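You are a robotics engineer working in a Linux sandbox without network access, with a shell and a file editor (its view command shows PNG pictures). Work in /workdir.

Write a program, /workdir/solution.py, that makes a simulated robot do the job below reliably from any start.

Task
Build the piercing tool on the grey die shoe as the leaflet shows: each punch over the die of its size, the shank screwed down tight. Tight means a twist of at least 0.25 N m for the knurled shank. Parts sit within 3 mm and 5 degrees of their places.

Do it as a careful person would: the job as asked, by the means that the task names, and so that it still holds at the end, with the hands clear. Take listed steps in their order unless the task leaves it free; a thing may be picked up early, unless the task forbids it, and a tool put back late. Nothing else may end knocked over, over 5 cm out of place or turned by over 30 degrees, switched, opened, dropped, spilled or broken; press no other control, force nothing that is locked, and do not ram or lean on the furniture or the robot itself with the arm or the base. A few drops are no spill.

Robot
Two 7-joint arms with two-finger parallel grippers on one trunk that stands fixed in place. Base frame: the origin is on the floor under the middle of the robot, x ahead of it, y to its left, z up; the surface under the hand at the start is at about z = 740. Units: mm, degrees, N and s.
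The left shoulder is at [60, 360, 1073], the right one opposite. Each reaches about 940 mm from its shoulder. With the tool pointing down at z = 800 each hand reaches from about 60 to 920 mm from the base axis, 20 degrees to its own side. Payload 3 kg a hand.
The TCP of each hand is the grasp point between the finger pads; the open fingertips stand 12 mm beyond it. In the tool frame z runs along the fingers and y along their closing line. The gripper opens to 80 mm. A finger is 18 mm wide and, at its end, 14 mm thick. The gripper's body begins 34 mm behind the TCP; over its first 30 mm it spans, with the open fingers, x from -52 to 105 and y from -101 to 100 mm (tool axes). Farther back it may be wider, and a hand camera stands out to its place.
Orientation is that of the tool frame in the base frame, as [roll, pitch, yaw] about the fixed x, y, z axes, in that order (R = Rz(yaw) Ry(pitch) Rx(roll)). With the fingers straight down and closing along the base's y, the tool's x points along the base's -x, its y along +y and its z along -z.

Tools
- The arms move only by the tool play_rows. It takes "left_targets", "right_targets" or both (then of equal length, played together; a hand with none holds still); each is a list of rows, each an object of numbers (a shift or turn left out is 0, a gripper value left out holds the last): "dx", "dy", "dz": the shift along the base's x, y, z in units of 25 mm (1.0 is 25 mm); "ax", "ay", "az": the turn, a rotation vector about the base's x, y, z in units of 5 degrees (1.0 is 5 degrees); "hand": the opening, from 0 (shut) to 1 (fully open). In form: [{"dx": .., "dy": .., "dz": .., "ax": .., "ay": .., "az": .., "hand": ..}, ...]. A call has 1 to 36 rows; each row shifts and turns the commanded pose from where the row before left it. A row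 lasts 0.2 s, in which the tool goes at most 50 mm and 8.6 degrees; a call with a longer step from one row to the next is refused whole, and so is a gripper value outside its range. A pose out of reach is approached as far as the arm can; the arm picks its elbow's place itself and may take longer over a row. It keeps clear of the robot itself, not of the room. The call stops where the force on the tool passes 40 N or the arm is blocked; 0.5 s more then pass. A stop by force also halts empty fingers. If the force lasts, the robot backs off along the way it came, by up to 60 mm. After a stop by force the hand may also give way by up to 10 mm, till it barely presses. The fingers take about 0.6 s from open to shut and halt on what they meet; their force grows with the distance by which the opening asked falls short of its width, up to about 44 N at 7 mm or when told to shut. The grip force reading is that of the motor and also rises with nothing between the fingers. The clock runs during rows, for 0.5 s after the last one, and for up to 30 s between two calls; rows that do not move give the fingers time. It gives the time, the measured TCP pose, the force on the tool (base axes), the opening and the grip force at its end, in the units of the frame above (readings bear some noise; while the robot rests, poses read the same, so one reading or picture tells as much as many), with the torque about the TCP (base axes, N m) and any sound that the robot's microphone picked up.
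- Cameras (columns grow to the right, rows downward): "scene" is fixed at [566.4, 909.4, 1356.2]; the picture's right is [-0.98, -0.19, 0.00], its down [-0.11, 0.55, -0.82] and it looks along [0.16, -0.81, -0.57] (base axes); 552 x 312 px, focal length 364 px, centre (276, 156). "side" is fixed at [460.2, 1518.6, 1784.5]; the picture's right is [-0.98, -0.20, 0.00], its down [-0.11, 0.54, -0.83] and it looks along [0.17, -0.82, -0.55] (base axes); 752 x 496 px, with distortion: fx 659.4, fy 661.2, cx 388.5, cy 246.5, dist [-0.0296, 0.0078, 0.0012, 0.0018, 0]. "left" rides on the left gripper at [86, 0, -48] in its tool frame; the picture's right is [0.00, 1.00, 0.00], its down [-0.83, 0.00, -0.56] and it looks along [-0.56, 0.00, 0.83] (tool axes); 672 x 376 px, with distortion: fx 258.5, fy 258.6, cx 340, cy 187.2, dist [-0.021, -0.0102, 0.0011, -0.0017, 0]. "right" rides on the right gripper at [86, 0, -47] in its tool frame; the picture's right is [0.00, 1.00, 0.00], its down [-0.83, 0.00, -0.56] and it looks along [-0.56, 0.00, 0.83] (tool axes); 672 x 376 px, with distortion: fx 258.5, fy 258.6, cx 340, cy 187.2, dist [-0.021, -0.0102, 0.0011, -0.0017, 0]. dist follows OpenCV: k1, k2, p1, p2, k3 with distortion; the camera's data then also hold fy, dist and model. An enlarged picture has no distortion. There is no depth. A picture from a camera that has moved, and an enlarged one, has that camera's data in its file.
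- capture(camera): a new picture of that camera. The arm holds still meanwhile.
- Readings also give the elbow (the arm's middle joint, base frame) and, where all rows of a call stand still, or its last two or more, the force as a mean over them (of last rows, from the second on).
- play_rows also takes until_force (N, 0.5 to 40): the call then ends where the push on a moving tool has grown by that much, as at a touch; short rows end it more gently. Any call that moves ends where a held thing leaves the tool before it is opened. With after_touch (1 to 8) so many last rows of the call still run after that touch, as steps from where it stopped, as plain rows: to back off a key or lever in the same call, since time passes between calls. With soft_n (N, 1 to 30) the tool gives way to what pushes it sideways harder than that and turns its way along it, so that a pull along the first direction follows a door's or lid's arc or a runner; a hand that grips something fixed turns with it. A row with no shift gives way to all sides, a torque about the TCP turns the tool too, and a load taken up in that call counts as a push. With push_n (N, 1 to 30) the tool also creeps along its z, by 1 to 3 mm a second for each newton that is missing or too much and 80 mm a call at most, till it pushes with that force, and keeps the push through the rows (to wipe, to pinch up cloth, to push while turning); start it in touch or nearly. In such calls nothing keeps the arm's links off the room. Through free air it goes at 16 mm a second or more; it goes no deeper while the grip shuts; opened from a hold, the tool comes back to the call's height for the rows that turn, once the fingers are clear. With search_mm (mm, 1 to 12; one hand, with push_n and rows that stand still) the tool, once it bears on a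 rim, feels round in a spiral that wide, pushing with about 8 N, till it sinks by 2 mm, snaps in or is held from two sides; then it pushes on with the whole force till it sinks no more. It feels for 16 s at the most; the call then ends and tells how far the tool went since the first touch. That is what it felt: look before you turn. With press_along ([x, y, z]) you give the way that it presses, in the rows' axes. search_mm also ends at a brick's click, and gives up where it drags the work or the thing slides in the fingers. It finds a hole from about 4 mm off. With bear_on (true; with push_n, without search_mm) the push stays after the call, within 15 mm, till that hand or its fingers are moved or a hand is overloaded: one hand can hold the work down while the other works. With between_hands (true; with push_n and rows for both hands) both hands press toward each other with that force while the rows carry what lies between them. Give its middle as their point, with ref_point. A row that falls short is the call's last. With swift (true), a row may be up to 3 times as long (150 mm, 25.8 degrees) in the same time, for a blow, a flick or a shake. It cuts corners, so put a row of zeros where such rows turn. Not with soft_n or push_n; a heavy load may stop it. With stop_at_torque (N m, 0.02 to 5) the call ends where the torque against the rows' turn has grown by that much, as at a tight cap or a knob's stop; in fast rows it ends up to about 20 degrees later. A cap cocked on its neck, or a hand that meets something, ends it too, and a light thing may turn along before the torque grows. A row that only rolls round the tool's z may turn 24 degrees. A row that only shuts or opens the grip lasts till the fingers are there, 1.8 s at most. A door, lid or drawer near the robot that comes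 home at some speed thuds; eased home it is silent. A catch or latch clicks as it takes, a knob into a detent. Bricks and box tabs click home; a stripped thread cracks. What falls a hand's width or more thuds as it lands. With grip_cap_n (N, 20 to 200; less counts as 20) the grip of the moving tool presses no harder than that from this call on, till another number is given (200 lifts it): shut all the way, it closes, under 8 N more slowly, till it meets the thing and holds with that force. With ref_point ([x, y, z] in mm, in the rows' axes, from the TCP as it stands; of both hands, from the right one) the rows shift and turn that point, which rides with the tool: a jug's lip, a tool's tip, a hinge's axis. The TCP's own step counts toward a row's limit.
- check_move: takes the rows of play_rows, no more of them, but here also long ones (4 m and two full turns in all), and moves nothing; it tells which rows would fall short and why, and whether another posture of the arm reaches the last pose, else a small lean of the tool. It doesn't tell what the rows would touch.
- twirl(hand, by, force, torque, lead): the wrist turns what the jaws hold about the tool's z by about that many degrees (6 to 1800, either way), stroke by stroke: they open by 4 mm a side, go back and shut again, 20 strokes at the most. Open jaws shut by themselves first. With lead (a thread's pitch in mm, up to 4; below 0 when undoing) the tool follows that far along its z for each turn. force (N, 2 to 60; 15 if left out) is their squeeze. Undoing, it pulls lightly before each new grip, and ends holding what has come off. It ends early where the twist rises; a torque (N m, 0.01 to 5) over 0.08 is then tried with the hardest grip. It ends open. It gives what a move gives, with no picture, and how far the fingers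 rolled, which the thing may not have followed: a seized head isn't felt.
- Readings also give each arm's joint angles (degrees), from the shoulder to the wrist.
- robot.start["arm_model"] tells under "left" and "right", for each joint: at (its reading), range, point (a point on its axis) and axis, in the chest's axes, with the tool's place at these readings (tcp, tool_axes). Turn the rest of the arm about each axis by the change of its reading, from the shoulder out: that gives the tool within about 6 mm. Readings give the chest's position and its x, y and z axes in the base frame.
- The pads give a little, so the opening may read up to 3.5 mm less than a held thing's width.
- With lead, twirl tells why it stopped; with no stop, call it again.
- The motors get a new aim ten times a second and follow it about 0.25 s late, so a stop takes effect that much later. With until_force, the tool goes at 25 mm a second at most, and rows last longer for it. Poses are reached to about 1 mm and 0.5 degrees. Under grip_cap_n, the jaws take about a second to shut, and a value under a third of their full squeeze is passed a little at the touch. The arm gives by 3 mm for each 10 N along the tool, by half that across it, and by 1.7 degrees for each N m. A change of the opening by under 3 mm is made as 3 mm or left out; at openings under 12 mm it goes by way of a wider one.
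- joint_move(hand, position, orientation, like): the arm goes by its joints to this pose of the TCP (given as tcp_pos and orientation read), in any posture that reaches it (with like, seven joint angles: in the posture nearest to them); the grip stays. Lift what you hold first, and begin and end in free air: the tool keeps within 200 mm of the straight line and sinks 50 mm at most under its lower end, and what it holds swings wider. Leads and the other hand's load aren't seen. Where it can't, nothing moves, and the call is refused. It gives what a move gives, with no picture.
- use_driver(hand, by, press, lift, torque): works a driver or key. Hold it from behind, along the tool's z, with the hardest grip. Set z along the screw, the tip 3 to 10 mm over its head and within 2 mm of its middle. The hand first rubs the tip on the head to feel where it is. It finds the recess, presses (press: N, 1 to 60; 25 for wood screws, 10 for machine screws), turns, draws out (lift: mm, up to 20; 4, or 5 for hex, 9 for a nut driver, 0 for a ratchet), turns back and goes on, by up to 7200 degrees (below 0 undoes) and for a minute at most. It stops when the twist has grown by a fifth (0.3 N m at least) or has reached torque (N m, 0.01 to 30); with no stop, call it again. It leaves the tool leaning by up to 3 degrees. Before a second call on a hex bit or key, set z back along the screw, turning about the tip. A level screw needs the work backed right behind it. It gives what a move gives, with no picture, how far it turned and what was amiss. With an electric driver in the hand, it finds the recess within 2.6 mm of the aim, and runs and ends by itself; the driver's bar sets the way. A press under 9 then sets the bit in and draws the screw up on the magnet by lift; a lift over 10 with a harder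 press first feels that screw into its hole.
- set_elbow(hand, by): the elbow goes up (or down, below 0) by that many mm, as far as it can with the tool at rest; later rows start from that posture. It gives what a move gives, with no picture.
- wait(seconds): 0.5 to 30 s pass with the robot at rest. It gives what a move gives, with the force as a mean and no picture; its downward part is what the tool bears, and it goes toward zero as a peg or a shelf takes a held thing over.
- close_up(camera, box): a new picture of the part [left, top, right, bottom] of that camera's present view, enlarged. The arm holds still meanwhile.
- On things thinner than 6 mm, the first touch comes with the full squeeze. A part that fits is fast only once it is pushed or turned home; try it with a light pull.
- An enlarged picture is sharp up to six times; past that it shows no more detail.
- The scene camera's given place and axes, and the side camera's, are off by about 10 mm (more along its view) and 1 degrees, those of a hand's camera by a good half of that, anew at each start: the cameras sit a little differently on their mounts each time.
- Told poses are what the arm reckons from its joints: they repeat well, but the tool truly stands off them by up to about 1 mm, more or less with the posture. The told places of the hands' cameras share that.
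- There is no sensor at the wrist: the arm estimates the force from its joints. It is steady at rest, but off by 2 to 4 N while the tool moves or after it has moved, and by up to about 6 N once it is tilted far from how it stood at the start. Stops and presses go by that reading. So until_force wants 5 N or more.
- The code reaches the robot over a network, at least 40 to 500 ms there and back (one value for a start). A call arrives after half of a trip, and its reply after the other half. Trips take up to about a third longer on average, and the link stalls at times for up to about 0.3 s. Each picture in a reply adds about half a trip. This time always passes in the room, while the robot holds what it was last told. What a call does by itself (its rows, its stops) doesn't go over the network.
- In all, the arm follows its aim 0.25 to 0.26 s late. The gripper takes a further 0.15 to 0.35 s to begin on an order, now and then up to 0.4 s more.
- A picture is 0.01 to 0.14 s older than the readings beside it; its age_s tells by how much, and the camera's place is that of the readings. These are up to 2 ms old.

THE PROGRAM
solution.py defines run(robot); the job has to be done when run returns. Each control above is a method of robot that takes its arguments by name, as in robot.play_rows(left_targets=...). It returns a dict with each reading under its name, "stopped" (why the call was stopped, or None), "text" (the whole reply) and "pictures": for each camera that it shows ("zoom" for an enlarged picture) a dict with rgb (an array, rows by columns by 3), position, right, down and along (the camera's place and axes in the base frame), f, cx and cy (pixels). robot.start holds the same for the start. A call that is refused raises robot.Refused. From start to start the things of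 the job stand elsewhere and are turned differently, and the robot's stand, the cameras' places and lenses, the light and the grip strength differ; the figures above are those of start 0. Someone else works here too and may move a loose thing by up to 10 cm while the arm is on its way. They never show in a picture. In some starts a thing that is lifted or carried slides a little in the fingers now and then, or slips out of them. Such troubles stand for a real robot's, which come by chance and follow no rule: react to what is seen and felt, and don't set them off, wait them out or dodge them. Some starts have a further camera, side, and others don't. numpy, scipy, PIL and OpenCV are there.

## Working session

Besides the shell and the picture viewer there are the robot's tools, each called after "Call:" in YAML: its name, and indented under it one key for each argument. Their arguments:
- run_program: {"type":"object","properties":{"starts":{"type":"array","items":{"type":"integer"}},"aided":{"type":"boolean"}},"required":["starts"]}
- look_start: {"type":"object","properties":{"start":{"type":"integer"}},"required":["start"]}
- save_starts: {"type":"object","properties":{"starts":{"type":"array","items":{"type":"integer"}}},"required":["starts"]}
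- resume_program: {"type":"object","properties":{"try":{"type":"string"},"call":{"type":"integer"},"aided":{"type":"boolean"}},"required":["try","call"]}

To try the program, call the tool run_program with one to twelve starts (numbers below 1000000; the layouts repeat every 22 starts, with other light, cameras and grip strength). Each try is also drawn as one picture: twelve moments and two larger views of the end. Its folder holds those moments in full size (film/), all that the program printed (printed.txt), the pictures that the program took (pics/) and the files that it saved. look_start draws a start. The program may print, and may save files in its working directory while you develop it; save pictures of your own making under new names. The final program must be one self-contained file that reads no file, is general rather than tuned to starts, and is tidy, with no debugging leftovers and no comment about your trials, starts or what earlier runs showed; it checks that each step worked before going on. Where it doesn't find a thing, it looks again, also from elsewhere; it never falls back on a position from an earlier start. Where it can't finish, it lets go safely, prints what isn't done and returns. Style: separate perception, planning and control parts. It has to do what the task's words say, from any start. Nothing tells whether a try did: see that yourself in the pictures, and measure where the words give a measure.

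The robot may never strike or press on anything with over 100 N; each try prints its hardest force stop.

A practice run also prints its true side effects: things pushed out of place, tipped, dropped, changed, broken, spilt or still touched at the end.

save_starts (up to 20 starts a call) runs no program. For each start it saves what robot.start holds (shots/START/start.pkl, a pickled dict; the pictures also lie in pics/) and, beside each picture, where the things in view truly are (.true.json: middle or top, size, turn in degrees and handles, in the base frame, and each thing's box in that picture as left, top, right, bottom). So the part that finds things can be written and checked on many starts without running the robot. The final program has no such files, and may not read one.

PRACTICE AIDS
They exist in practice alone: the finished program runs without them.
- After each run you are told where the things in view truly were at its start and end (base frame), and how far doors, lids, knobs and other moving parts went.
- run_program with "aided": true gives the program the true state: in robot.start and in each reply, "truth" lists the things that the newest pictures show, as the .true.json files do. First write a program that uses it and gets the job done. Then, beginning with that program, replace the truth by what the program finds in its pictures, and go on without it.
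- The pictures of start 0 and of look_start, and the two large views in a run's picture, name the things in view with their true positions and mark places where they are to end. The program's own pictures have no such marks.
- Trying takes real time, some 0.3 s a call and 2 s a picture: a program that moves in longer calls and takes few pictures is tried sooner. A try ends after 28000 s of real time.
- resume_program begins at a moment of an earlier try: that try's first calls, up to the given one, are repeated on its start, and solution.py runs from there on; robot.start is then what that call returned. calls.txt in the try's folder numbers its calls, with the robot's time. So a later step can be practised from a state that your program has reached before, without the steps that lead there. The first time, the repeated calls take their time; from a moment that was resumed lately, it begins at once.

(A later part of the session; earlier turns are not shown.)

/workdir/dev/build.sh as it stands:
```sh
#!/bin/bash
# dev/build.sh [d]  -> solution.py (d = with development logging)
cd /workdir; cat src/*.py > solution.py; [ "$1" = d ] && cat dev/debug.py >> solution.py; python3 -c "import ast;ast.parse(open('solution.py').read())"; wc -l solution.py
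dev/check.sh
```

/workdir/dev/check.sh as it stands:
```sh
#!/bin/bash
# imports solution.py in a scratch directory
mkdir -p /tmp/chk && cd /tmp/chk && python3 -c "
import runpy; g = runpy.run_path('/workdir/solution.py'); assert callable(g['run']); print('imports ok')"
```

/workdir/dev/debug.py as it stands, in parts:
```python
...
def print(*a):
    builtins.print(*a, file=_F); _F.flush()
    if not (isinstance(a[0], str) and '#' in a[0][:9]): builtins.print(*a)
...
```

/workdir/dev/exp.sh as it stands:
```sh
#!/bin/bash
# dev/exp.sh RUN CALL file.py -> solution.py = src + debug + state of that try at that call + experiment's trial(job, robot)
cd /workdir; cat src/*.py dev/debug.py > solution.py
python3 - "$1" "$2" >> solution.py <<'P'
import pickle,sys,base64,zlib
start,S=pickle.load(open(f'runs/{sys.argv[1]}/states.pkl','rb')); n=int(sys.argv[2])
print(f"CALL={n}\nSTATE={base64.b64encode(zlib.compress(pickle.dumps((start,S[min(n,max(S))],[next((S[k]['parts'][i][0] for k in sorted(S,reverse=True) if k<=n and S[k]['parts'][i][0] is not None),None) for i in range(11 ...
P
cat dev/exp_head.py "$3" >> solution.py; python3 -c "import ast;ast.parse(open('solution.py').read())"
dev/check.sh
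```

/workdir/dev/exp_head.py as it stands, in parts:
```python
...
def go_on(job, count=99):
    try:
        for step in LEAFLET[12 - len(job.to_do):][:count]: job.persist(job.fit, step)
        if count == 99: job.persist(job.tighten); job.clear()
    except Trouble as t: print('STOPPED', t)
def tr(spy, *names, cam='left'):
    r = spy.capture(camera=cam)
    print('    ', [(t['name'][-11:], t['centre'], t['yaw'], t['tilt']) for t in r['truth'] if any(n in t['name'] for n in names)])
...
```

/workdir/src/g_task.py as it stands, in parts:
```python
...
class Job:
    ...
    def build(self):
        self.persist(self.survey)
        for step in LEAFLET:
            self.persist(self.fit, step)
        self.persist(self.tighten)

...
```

```bash
cd /workdir && cat dev/exp_head.py; cat dev/x_drop.py; cat dev/debug.py
```

```text
import base64, zlib
def restore(robot):
    start, st, FORMER = pickle.loads(zlib.decompress(base64.b64decode(STATE)))
    for p in start['pictures'].values(): p['rgb'] = np.full((376, 672, 3), 100, np.uint8)
    spy = _Spy(robot); spy.start = start; DBG['n'] = CALL
    job = Job(spy); b = job.bench
    for t, (pose, fitted) in zip(b.parts, st['parts']): t.pose, t.fitted = pose, fitted
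    b.shoe.pose, b.rack.pose, b.holder = st['shoe'], st['rack'], st['holder']
    if b.holder is not None and b.holder.ndim == 2: b.holder = b.holder[:3, 3] - UP * SHANK.stand
    for t, (former, trace) in zip(b.parts, st.get('lost', [])): t.former, t.trace = former, trace
    for e in job.eyes.values(): e.mount, e.wood, e.on_tool = st['eyes'][e.side]
    job.to_do = job.to_do[-st['todo']:]
    job.arms['left'].play([STILL])
    for t, former in zip(b.parts, FORMER):
        if t.pose is None and t.former is None:
            arm = min(job.arms.values(), key=lambda a: a.width); t.former, t.trace = former, arm.pose[:3, 3]
    return job, spy
def go_on(job, count=99):
    try:
        for step in LEAFLET[12 - len(job.to_do):][:count]: job.persist(job.fit, step)
        if count == 99: job.persist(job.tighten); job.clear()
    except Trouble as t: print('STOPPED', t)
def tr(spy, *names, cam='left'):
    r = spy.capture(camera=cam)
    print('    ', [(t['name'][-11:], t['centre'], t['yaw'], t['tilt']) for t in r['truth'] if any(n in t['name'] for n in names)])
def say(tag, arm): print(tag, _t(), _st(arm), 'g', arm.reading('grip_force'))
def part(job, kind, i=0): return [t for t in job.bench.parts if t.kind is kind][i]
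def run(robot):
    try: trial(*restore(robot))
    finally:
        pickle.dump(LOG, open('log.pkl', 'wb')); pickle.dump((DBG.get('start'), STATES), open('states.pkl', 'wb'))
def trial(job, spy):
    b = job.bench; rng = np.random.default_rng(CALL)
    for step in [LEAFLET[i] for i in (10, 8, 9, 2, 3, 0, 1, 5, 6, 4, 7)]:
        try:
            things = [t for t in b.known() if t.kind is step.kind]
            hold = job.take(plan_grasp(job.arms.values(), things, b.berth(step), b)); arm = hold.arm
            rows = [{'dz': 1.3}, {'dz': 1.3, 'hand': (step.kind.width + 3.5) / 80}, {'dz': 0.6}, {'dy': float(rng.uniform(-1, 1)), 'dx': -.3}, STILL, STILL, STILL, STILL]
            if step.kind.stand == 0 and step.kind.shape.round: arm.move(raised(arm.pose, 20)); arm.move(arm.pose @ frame(rotation=turn([0, -30, 0])))
            arm.play(rows); spy.wait(seconds=3)
        except Trouble as t: print('trouble', t)
    out = []
    def note(tag, v): 
        d = copy.copy(v); d.rgb = None; d._slopes = {}
        LOG.append(dict(tag=tag, n=DBG['n'], md5=hashlib.md5(v.rgb.tobytes()).hexdigest(), truth=DBG['truth'], shoe=b.shoe.pose, rack=b.rack.pose, holder=b.holder,
            view=d.__dict__ | {'screens': [(x.pose, [(type(s).__name__, s.__dict__) for s in x.solids]) for x in v.screens]}))
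    seen = {}
    for side, pos in [('left', (640, 280, 1020)), ('left', (700, 100, 1000)), ('right', (640, -150, 1020)), ('right', (760, -150, 960))]:
        eye = job.look_out(side, pos); note('wide', eye.wide())
        for t in list(DBG['truth']):
            seen[t['name'] + str(t['centre'])] = t
            if t['tilt'] > 5 and abs(t['centre'][1] - pos[1]) < 200 and 'leaf' not in t['name']:
                note('close', eye.close(Turned([(30, 0), (30, 1)]), upright(np.add(t['centre'], [6, -5, 0])), 35))
    print([(t['name'][-11:], t['centre'], t['yaw'], t['tilt']) for t in seen.values()])


# ---- development logging
import hashlib, pickle, copy, sys, builtins
_F = open('log.txt', 'w')
def print(*a):
    builtins.print(*a, file=_F); _F.flush()
    if not (isinstance(a[0], str) and '#' in a[0][:9]): builtins.print(*a)
np.set_printoptions(suppress=True, linewidth=200, precision=2)
LOG = []; DBG = {}
def _t(): return f"{DBG['link'].readings['time']:6.1f} #{DBG['n']}"
def _wrap(owner, name, after):
    if not (name in owner if isinstance(owner, dict) else hasattr(owner, name)): return
    old = getattr(owner, name) if not isinstance(owner, dict) else owner[name]
    def new(*a, **k):
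        r = old(*a, **k); after(r, *a, **k); return r
    if isinstance(owner, dict): owner[name] = new
    else: setattr(owner, name, new)
def _st(arm): 
    T = arm.pose
    return f"{arm.side[0]} {T[:3,3]} h{heading_of(T):.0f} t{math.degrees(math.asin(T[2,0])):.1f} r{math.degrees(math.asin(T[2,1])):.1f} F{arm.reading('ft_force')} w{arm.width}"
def _truth(kind, pose):
    key = kind.name.split()[-2:] if 'spring' not in kind.name else ['spring']
    c = apply(pose, [0, 0, kind.shape.height / 2])
    ts = [t for t in DBG.get('truth', []) if all(k in t['name'] for k in kind.name.split()[-3:])]
    if not ts: return ''
    t = min(ts, key=lambda t: np.linalg.norm(c - t['centre']))
    return f" err{c - t['centre']} tilt{t['tilt']}"
def _rec(tag, view, kind, rough, m, others):
    v = copy.copy(view); v._slopes = {}; h = hashlib.md5(view.rgb.tobytes()).hexdigest(); v.rgb = None
    LOG.append(dict(tag=tag, n=DBG['n'], md5=h, view=v.__dict__ | {'screens': [(b.pose, [(type(s).__name__, s.__dict__) for s in b.solids]) for b in view.screens]},
                    kind=kind.name, rough=rough, pose=m.pose, score=m.score, truth=DBG.get('truth'),
                    others=[(b.pose, [(type(s).__name__, s.__dict__) for s in b.solids]) for b in others]))
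    print(_t(), f"  {tag} {kind.name} {m.score:.2f} n{m.count} {m.pose[:3,3]} d{m.pose[:3,3]-rough[:3,3]} y{yaw_of(m.pose):.1f} l{lean_of(m.pose):.1f}" + _truth(kind, m.pose))
_wrap(globals(), 'fit_resting', lambda r, view, kind, rough, reach, others=(), *a, **k: _rec('fit', view, kind, rough, r, others))
_wrap(globals(), 'fit_upright', lambda r, view, kind, rough, reach, others=(), *a, **k: _rec('fit', view, kind, rough, r, others))
_wrap(globals(), 'face_likeness', lambda r, *a: print(_t(), f'     tint {r:.2f}'))
for _name in DEBUG_FITS if 'DEBUG_FITS' in globals() else []: pass
if 'find_guide' in globals(): _wrap(globals(), 'find_guide', lambda r, view, thing, others: _rec('guide', view, thing.kind, thing.pose, r, others))
if 'fit_held' in globals(): _wrap(globals(), 'fit_held', lambda r, view, kind, held, *a, **k: _rec('held', view, kind, view.tool @ held, r, []))
_wrap(globals(), 'calibrate', lambda r, s: print(_t(), '  cal', r[0][:3, 3], f'{yaw_of(r[0]):.2f}', *[np.r_[m[:3, 3], turn_vector(m[:3, :3])] for m in r[1].values()]))
_wrap(globals(), 'plan_next_move', lambda g, arms, things, berth, bench: print(_t(), f"PLAN {g.thing.kind.name} {g.arm.side} cost {g.cost:.0f} twist {g.arm.reach.twist(g.tool):.0f} tilt {tilt_of(g.tool):.0f} at {g.tool[:3,3]} w{g.grip.width} lean {lean_of(g.thing.pose):.0f}", '' if g.berth is berth else f"STOPOVER {g.berth.pose[:3,3]} lean {lean_of(g.berth.pose):.0f}"))
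def _m(kind, m): return f"{m.score:.2f} {middle_of(kind.shape, m.pose)} b{bearing_of(m.pose):.0f} l{lean_of(m.pose):.0f}"
_wrap(globals(), 'lead_in', lambda r, view, kind, *a: print(_t(), '  lead', [_m(kind, m) for m in r.matches[:2]]))
_wrap(globals(), 'follow_lead', lambda r, view, kind, lead, *a: (print(_t(), f'  follow apart {angle_between(view.eye - r.pose[:3,3], lead.view.eye - r.pose[:3,3]):.0f}', _m(kind, r)), _rec('follow', view, kind, lead.matches[0].pose, r, [])))
_wrap(Job, 'recover', lambda r, job, thing: print(_t(), 'RECOVER', thing.kind.name, None if thing.pose is None else _m(thing.kind, Match(thing.pose, 0)) + _truth(thing.kind, thing.pose)))
_wrap(Arm, 'push', lambda r, arm, force, *a, **k: print(_t(), f'  push {force:.0f}', _st(arm)))
_wrap(Arm, 'feel_for_hole', lambda r, arm, *a: print(_t(), '  FEEL', _st(arm), arm.link.readings['stopped']))
_wrap(Arm, 'settle', lambda r, arm, target, **k: print(_t(), '  settle', _st(arm), 'off', arm.pose[:3, 3] - target[:3, 3]))
_wrap(Arm, 'travel', lambda r, arm, *a, **k: print(_t(), '  travel', _st(arm), arm.reading('joint angles').round().astype(int)))
_wrap(Arm, 'twirl', lambda r, arm, *a, **k: print(_t(), '  twirl', a, arm.link.readings['stopped'], arm.link.readings['fingers rolled'], _st(arm)))
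_wrap(Arm, 'wring', lambda r, arm, *a: print(_t(), f'  wring {r:.2f}', _st(arm)))
_wrap(Arm, 'screw_on', lambda r, arm, *a: print(_t(), f'  screw', _st(arm)))
_wrap(Arm, 'lower', lambda r, arm, *a: print(_t(), '  lower', _st(arm)))
_wrap(Job, 'press', lambda r, *a: print(_t(), f'  proud {r:.1f}'))
_wrap(Job, 'take', lambda r, job, g: print(_t(), '  took', _st(g.arm), 'grip', g.arm.reading('grip_force'), 'held', (r if isinstance(r, np.ndarray) else r.pose)[:3, 3]))
_wrap(Link, '__init__', lambda r, link, robot: DBG.update(link=link))
STATES = {}
_wrap(Job, '__init__', lambda r, job, robot: DBG.update(job=job, start={k: v for k, v in robot.start.items() if k != 'truth'} | {'pictures': {c: {k: v for k, v in p.items() if k != 'rgb'} for c, p in robot.start.get('pictures', {}).items()}}))
_wrap(Arm, 'grip', lambda r, arm, *a: print(_t(), '  grip', _st(arm), arm.reading('grip_force'), 'M', arm.reading('moment')))
def _dump():
    job = DBG.get('job')
    if job is None: return
    b = job.bench
    STATES[DBG['n']] = dict(todo=len(job.to_do), v=2, parts=[(t.pose, t.fitted) for t in b.parts], lost=[(t.former, t.trace) for t in b.parts], shoe=b.shoe.pose, rack=b.rack.pose, holder=b.holder,
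                            eyes={e.side: (e.mount, e.wood, e.on_tool) for e in job.eyes.values()})
class _Spy:
    def __init__(s, robot): s.r = robot; s.start = robot.start; s.Refused = robot.Refused
    def __getattr__(s, name):
        def call(**k):
            _dump(); DBG['n'] += 1; r = getattr(s.r, name)(**k)
            if r.get('truth') is not None and r.get('pictures'): DBG['truth'] = r['truth']
            ex = [l[:200] for l in r['text'].split('\n') if not l.startswith(('left_', 'right_', 'chest', 'time', 'left joints', 'right joints', 'stops so far', 'fingers rolled', 'strokes'))]
            if name == 'play_rows' and any(row.get('az') == -0.2 for rows in k.values() if isinstance(rows, list) for row in rows if isinstance(row, dict)): print(_t(), '     M', r['left_moment'], r['right_moment'], r['left_orientation'][2], r['right_orientation'][2])
            if ex and name not in ('capture', 'close_up'): print(_t(), '  !', ex)
            return r
        return call
_run = run
def run(robot):
    DBG['n'] = 0
    try: _run(_Spy(robot))
    finally:
        pickle.dump(LOG, open('log.pkl', 'wb')); pickle.dump((DBG.get('start'), STATES), open('states.pkl', 'wb'))
        sys.stdout.flush()
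```

```bash
cd /workdir && cat > dev/x_go2.py <<'E'
def trial(job, spy):
    go_on(job, 2)
    tr(spy, 'spring')
E
dev/exp.sh 029_start19 221 dev/x_go2.py
```

```text
imports ok
```

Call:
resume_program:
  try: "029_start19"
  call: 221
  aided: true

```text
start 19: the program ran to its end; ended at 466 s after 38 calls; force stops 0; side effects: none; picture: runs/032_start19/film.png
truly, at the start (base frame, mm): stripper plate middle [652.0, 419.0, 747.0], turned -77.0 degrees; top plate middle [734.0, 298.0, 748.0], turned -89.0 degrees; guide pillar middle [820.0, -60.0, 790.0], turned -90.0 degrees; small die button middle [710.0, -36.0, 748.0], turned -85.0 degrees; blue die spring middle [827.0, 226.0, 756.0], turned -117.0 degrees; small punch middle [820.0, -160.0, 777.0], turned -90.0 degrees; guide pillar middle [820.0, -110.0, 790.0], turned -90.0 degrees; large die button middle [640.0, -83.0, 748.0], turned -84.0 degrees; blue die spring middle [814.0, 301.0, 756.0], turned -76.0 degrees; large punch middle [820.0, -210.0, 777.0], turned -90.0 degrees; knurled shank middle [700.0, -180.0, 772.0], turned -90.0 degrees
truly, at the end (base frame, mm): stripper plate middle [790.0, 130.0, 773.0], turned -90.0 degrees; top plate middle [734.0, 298.0, 748.0], turned -89.0 degrees; guide pillar middle [790.0, 180.0, 792.0], turned -69.0 degrees; small die button middle [790.0, 145.0, 758.0], turned -76.0 degrees; blue die spring middle [790.0, 80.0, 796.0], turned -167.0 degrees; small punch middle [820.0, -160.0, 777.0], turned -90.0 degrees; guide pillar middle [790.0, 80.0, 792.0], turned -80.0 degrees; large die button middle [790.0, 115.0, 758.0], turned -64.0 degrees; blue die spring middle [557.0, 78.0, 754.0], turned -90.0 degrees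; large punch middle [820.0, -210.0, 777.0], turned -90.0 degrees; knurled shank middle [700.0, -180.0, 772.0], turned -90.0 degrees; leaflet middle [1034.0, 15.0, 873.0], turned -76.0 degrees
Trying again to fit the die spring: no hand can take the die spring.
Trying again to fit the die spring: no hand can take the die spring.
Trying again to fit the die spring: no hand can take the die spring.
Trying again to fit the die spring: no hand can take the die spring.
Trying again to fit the die spring: no hand can take the die spring.
Trying again to fit the die spring: no hand can take the die spring.
Trying again to fit the die spring: no hand can take the die spring.
STOPPED no hand can take the die spring
     [(' die spring', [790.0, 80.0, 796.0], -167.0, 0), (' die spring', [557.0, 78.0, 754.0], -90.0, 89)]
```

```bash
cd /workdir && cat runs/032_start19/log.txt | cut -c1-220 | head -80
```

```text
 418.7 #223   ! ['heard: thud, thud']
 420.6 #223   travel l [ 679.3   79.9 1000.1] h-0 t-0.4 r-0.3 F[ 0.9 -0.6 -0.4] w80.0 [24 26  0 93  0 61 24]
 420.6 #226   lead ['0.23 [964.96 115.84 753.29] b65 l96', '0.21 [972.1  116.97 756.46] b165 l8']
 420.6 #227   lead ['0.31 [982.88 -63.13 754.66] b98 l95', '0.26 [984.1  -71.95 755.45] b107 l87']
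 420.6 #228   lead ['0.64 [1025.07  221.9   756.8 ] b108 l88', '0.63 [1030.35  223.68  754.57] b108 l88']
 420.6 #229   lead ['0.37 [ 994.21 -191.84  753.09] b67 l105', '0.27 [1000.5  -196.47  753.62] b56 l86']
 420.6 #230   lead ['0.39 [793.21 103.45 780.56] b90 l90', '0.37 [795.45 103.46 781.99] b90 l90']
 420.6 #231   lead ['0.23 [783.75  73.93 790.43] b-154 l10', '0.14 [805.93  73.5  780.23] b-52 l1']
 420.6 #232   lead ['0.41 [794.6  103.35 788.95] b91 l90', '0.39 [782.88 103.27 792.7 ] b90 l90']
 420.6 #233   lead ['0.55 [774.67  79.16 794.96] b89 l94', '0.47 [781.57  79.2  795.78] b91 l95']
 420.6 #234   lead ['0.03 [791.42 305.53 755.45] b-15 l4', '0.03 [789.67 276.2  755.6 ] b98 l1']
 420.6 #235   follow apart 0 0.63 [1000.48  204.32  772.62] b14 l31
 420.6 #235   follow die spring 0.63 n336 [992.53 202.4  758.87] d[-37.42  -4.27   2.73] y-1.6 l30.8 err[173.48 -21.68  16.62] tilt0
 420.6 #235 RECOVER die spring 0.00 [1000.48  204.32  772.62] b14 l31 err[173.48 -21.68  16.62] tilt0
 420.6 #235 PLAN die spring left cost 31 twist 40 tilt 0 at [826.51 226.34 768.12] w28.5 lean 0 
 431.1 #236   travel l [826.  227.  793.8] h30 t0.3 r0.2 F[ 1.6 -0.8  2. ] w42.0 [13 65 -6 57  6 59 38]
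 431.1 #237   fit die spring 0.56 n166 [825.88 225.44 740.22] d[-0.62 -0.9   0.09] y-0.0 l0.4 err[-1.22 -0.61  0.22] tilt0
 434.9 #240   settle l [825.9 225.  794. ] h30 t0.3 r0.2 F[1.1 0.1 0.4] w42.0 off [ 0.12 -0.39 -0.12]
 437.0 #241   settle l [825.7 225.6 768.7] h30 t-0.1 r-0.1 F[ 1.1 -0.5  1.4] w42.0 off [-0.08  0.21  0.58]
 439.6 #242   grip l [825.7 225.5 768.8] h30 t-0.1 r-0.1 F[ 1.1 -0.6  1.2] w27.8 43.4 M [ 0.03 -0.04  0.13]
 439.6 #243   fit die spring 0.48 n117 [827.21 225.98 739.94] d[ 1.43  0.59 -0.18] y-0.0 l0.2 err[ 0.24 -0.06 -0.06] tilt0
 439.6 #243   took l [825.7 225.5 768.8] h30 t-0.1 r-0.1 F[ 1.1 -0.6  1.2] w27.8 grip 43.4 held [-0.98 -0.23 28.52]
 445.2 #245   travel l [789.9  80.3 878.7] h-20 t0.0 r0.1 F[0.9 0.8 1. ] w27.8 [19 58  3 58 -3 65  2]
 445.2 #246   held die spring 0.60 n130 [790.43  79.8  849.9 ] d[-0.25 -0.14  0.09] y-49.8 l0.3 err[-0.52 -0.26 -0.1 ] tilt0
 450.1 #250   settle l [789.8  81.2 868.5] h-20 t-0.6 r-0.2 F[1.7 0.  1.4] w27.8 off [ 0.45  0.9  -0.54]
 452.3 #251   push 6 l [789.4  81.1 856.7] h-20 t-0.6 r-0.2 F[1.1 0.1 0.5] w27.8
 455.2 #252   lower l [789.7  80.8 811.3] h-20 t-0.6 r-0.2 F[ 0.6 -1.  -0.2] w27.8
 457.3 #253   push 6 l [789.8  80.4 808.6] h-20 t-0.2 r-0.2 F[-0.2 -0.1  5.3] w27.8
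 459.4 #254   push 1 l [789.4  80.8 809.3] h-20 t-0.1 r-0.4 F[0.1 0.1 1.1] w27.8
 464.5 #258   fit die spring 0.62 n140 [789.18  79.86 780.68] d[-0.86  0.34  0.56] y-90.0 l0.3 err[-0.76 -0.09  0.68] tilt0
Trying again to fit the die spring: no hand can take the die spring.
Trying again to fit the die spring: no hand can take the die spring.
Trying again to fit the die spring: no hand can take the die spring.
Trying again to fit the die spring: no hand can take the die spring.
Trying again to fit the die spring: no hand can take the die spring.
Trying again to fit the die spring: no hand can take the die spring.
Trying again to fit the die spring: no hand can take the die spring.
STOPPED no hand can take the die spring
     [(' die spring', [790.0, 80.0, 796.0], -167.0, 0), (' die spring', [557.0, 78.0, 754.0], -90.0, 89)]
```

View /workdir/runs/032_start19/film.png

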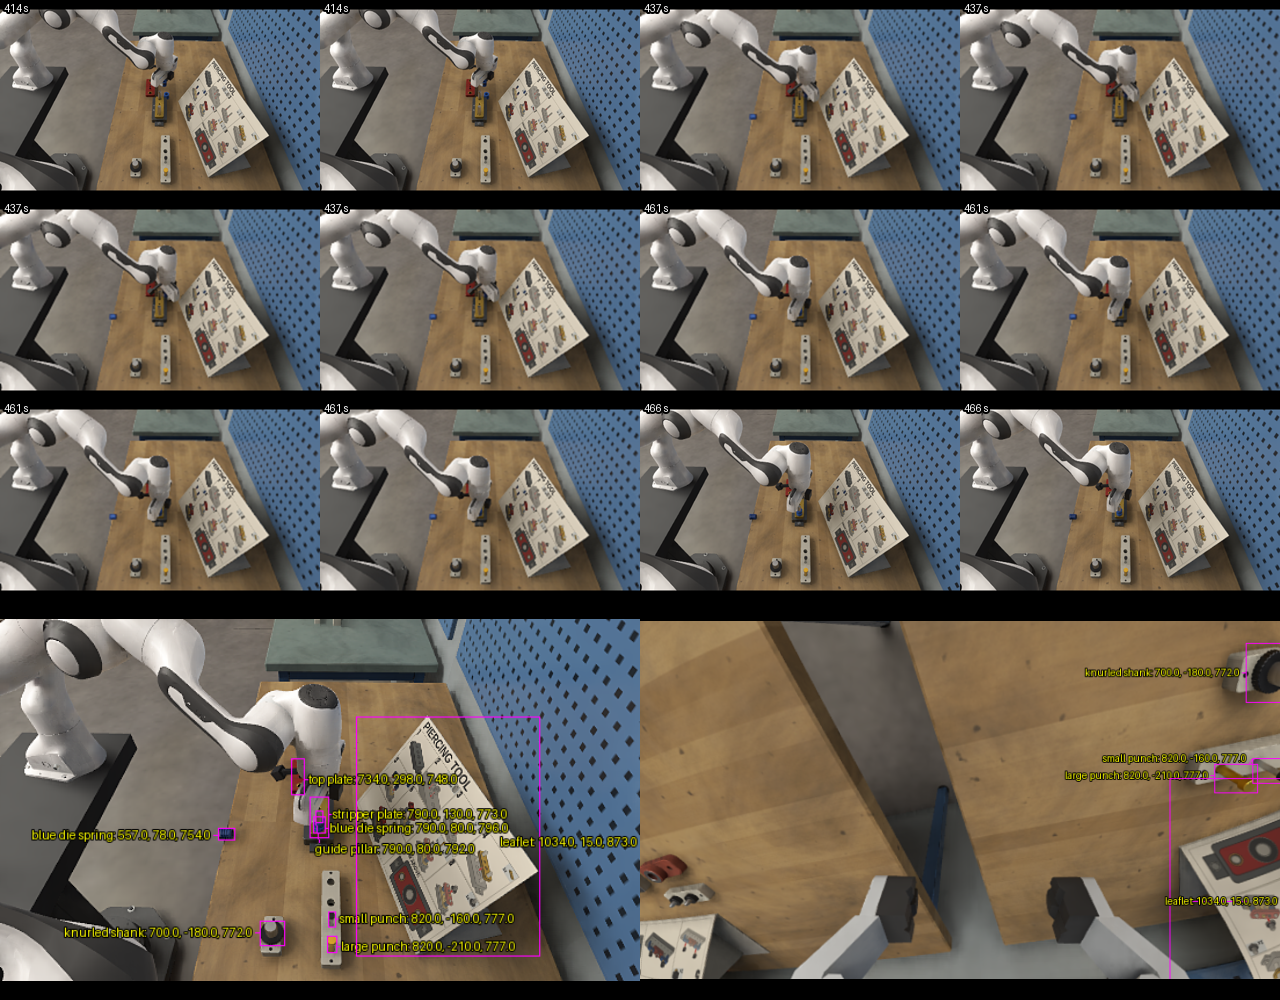

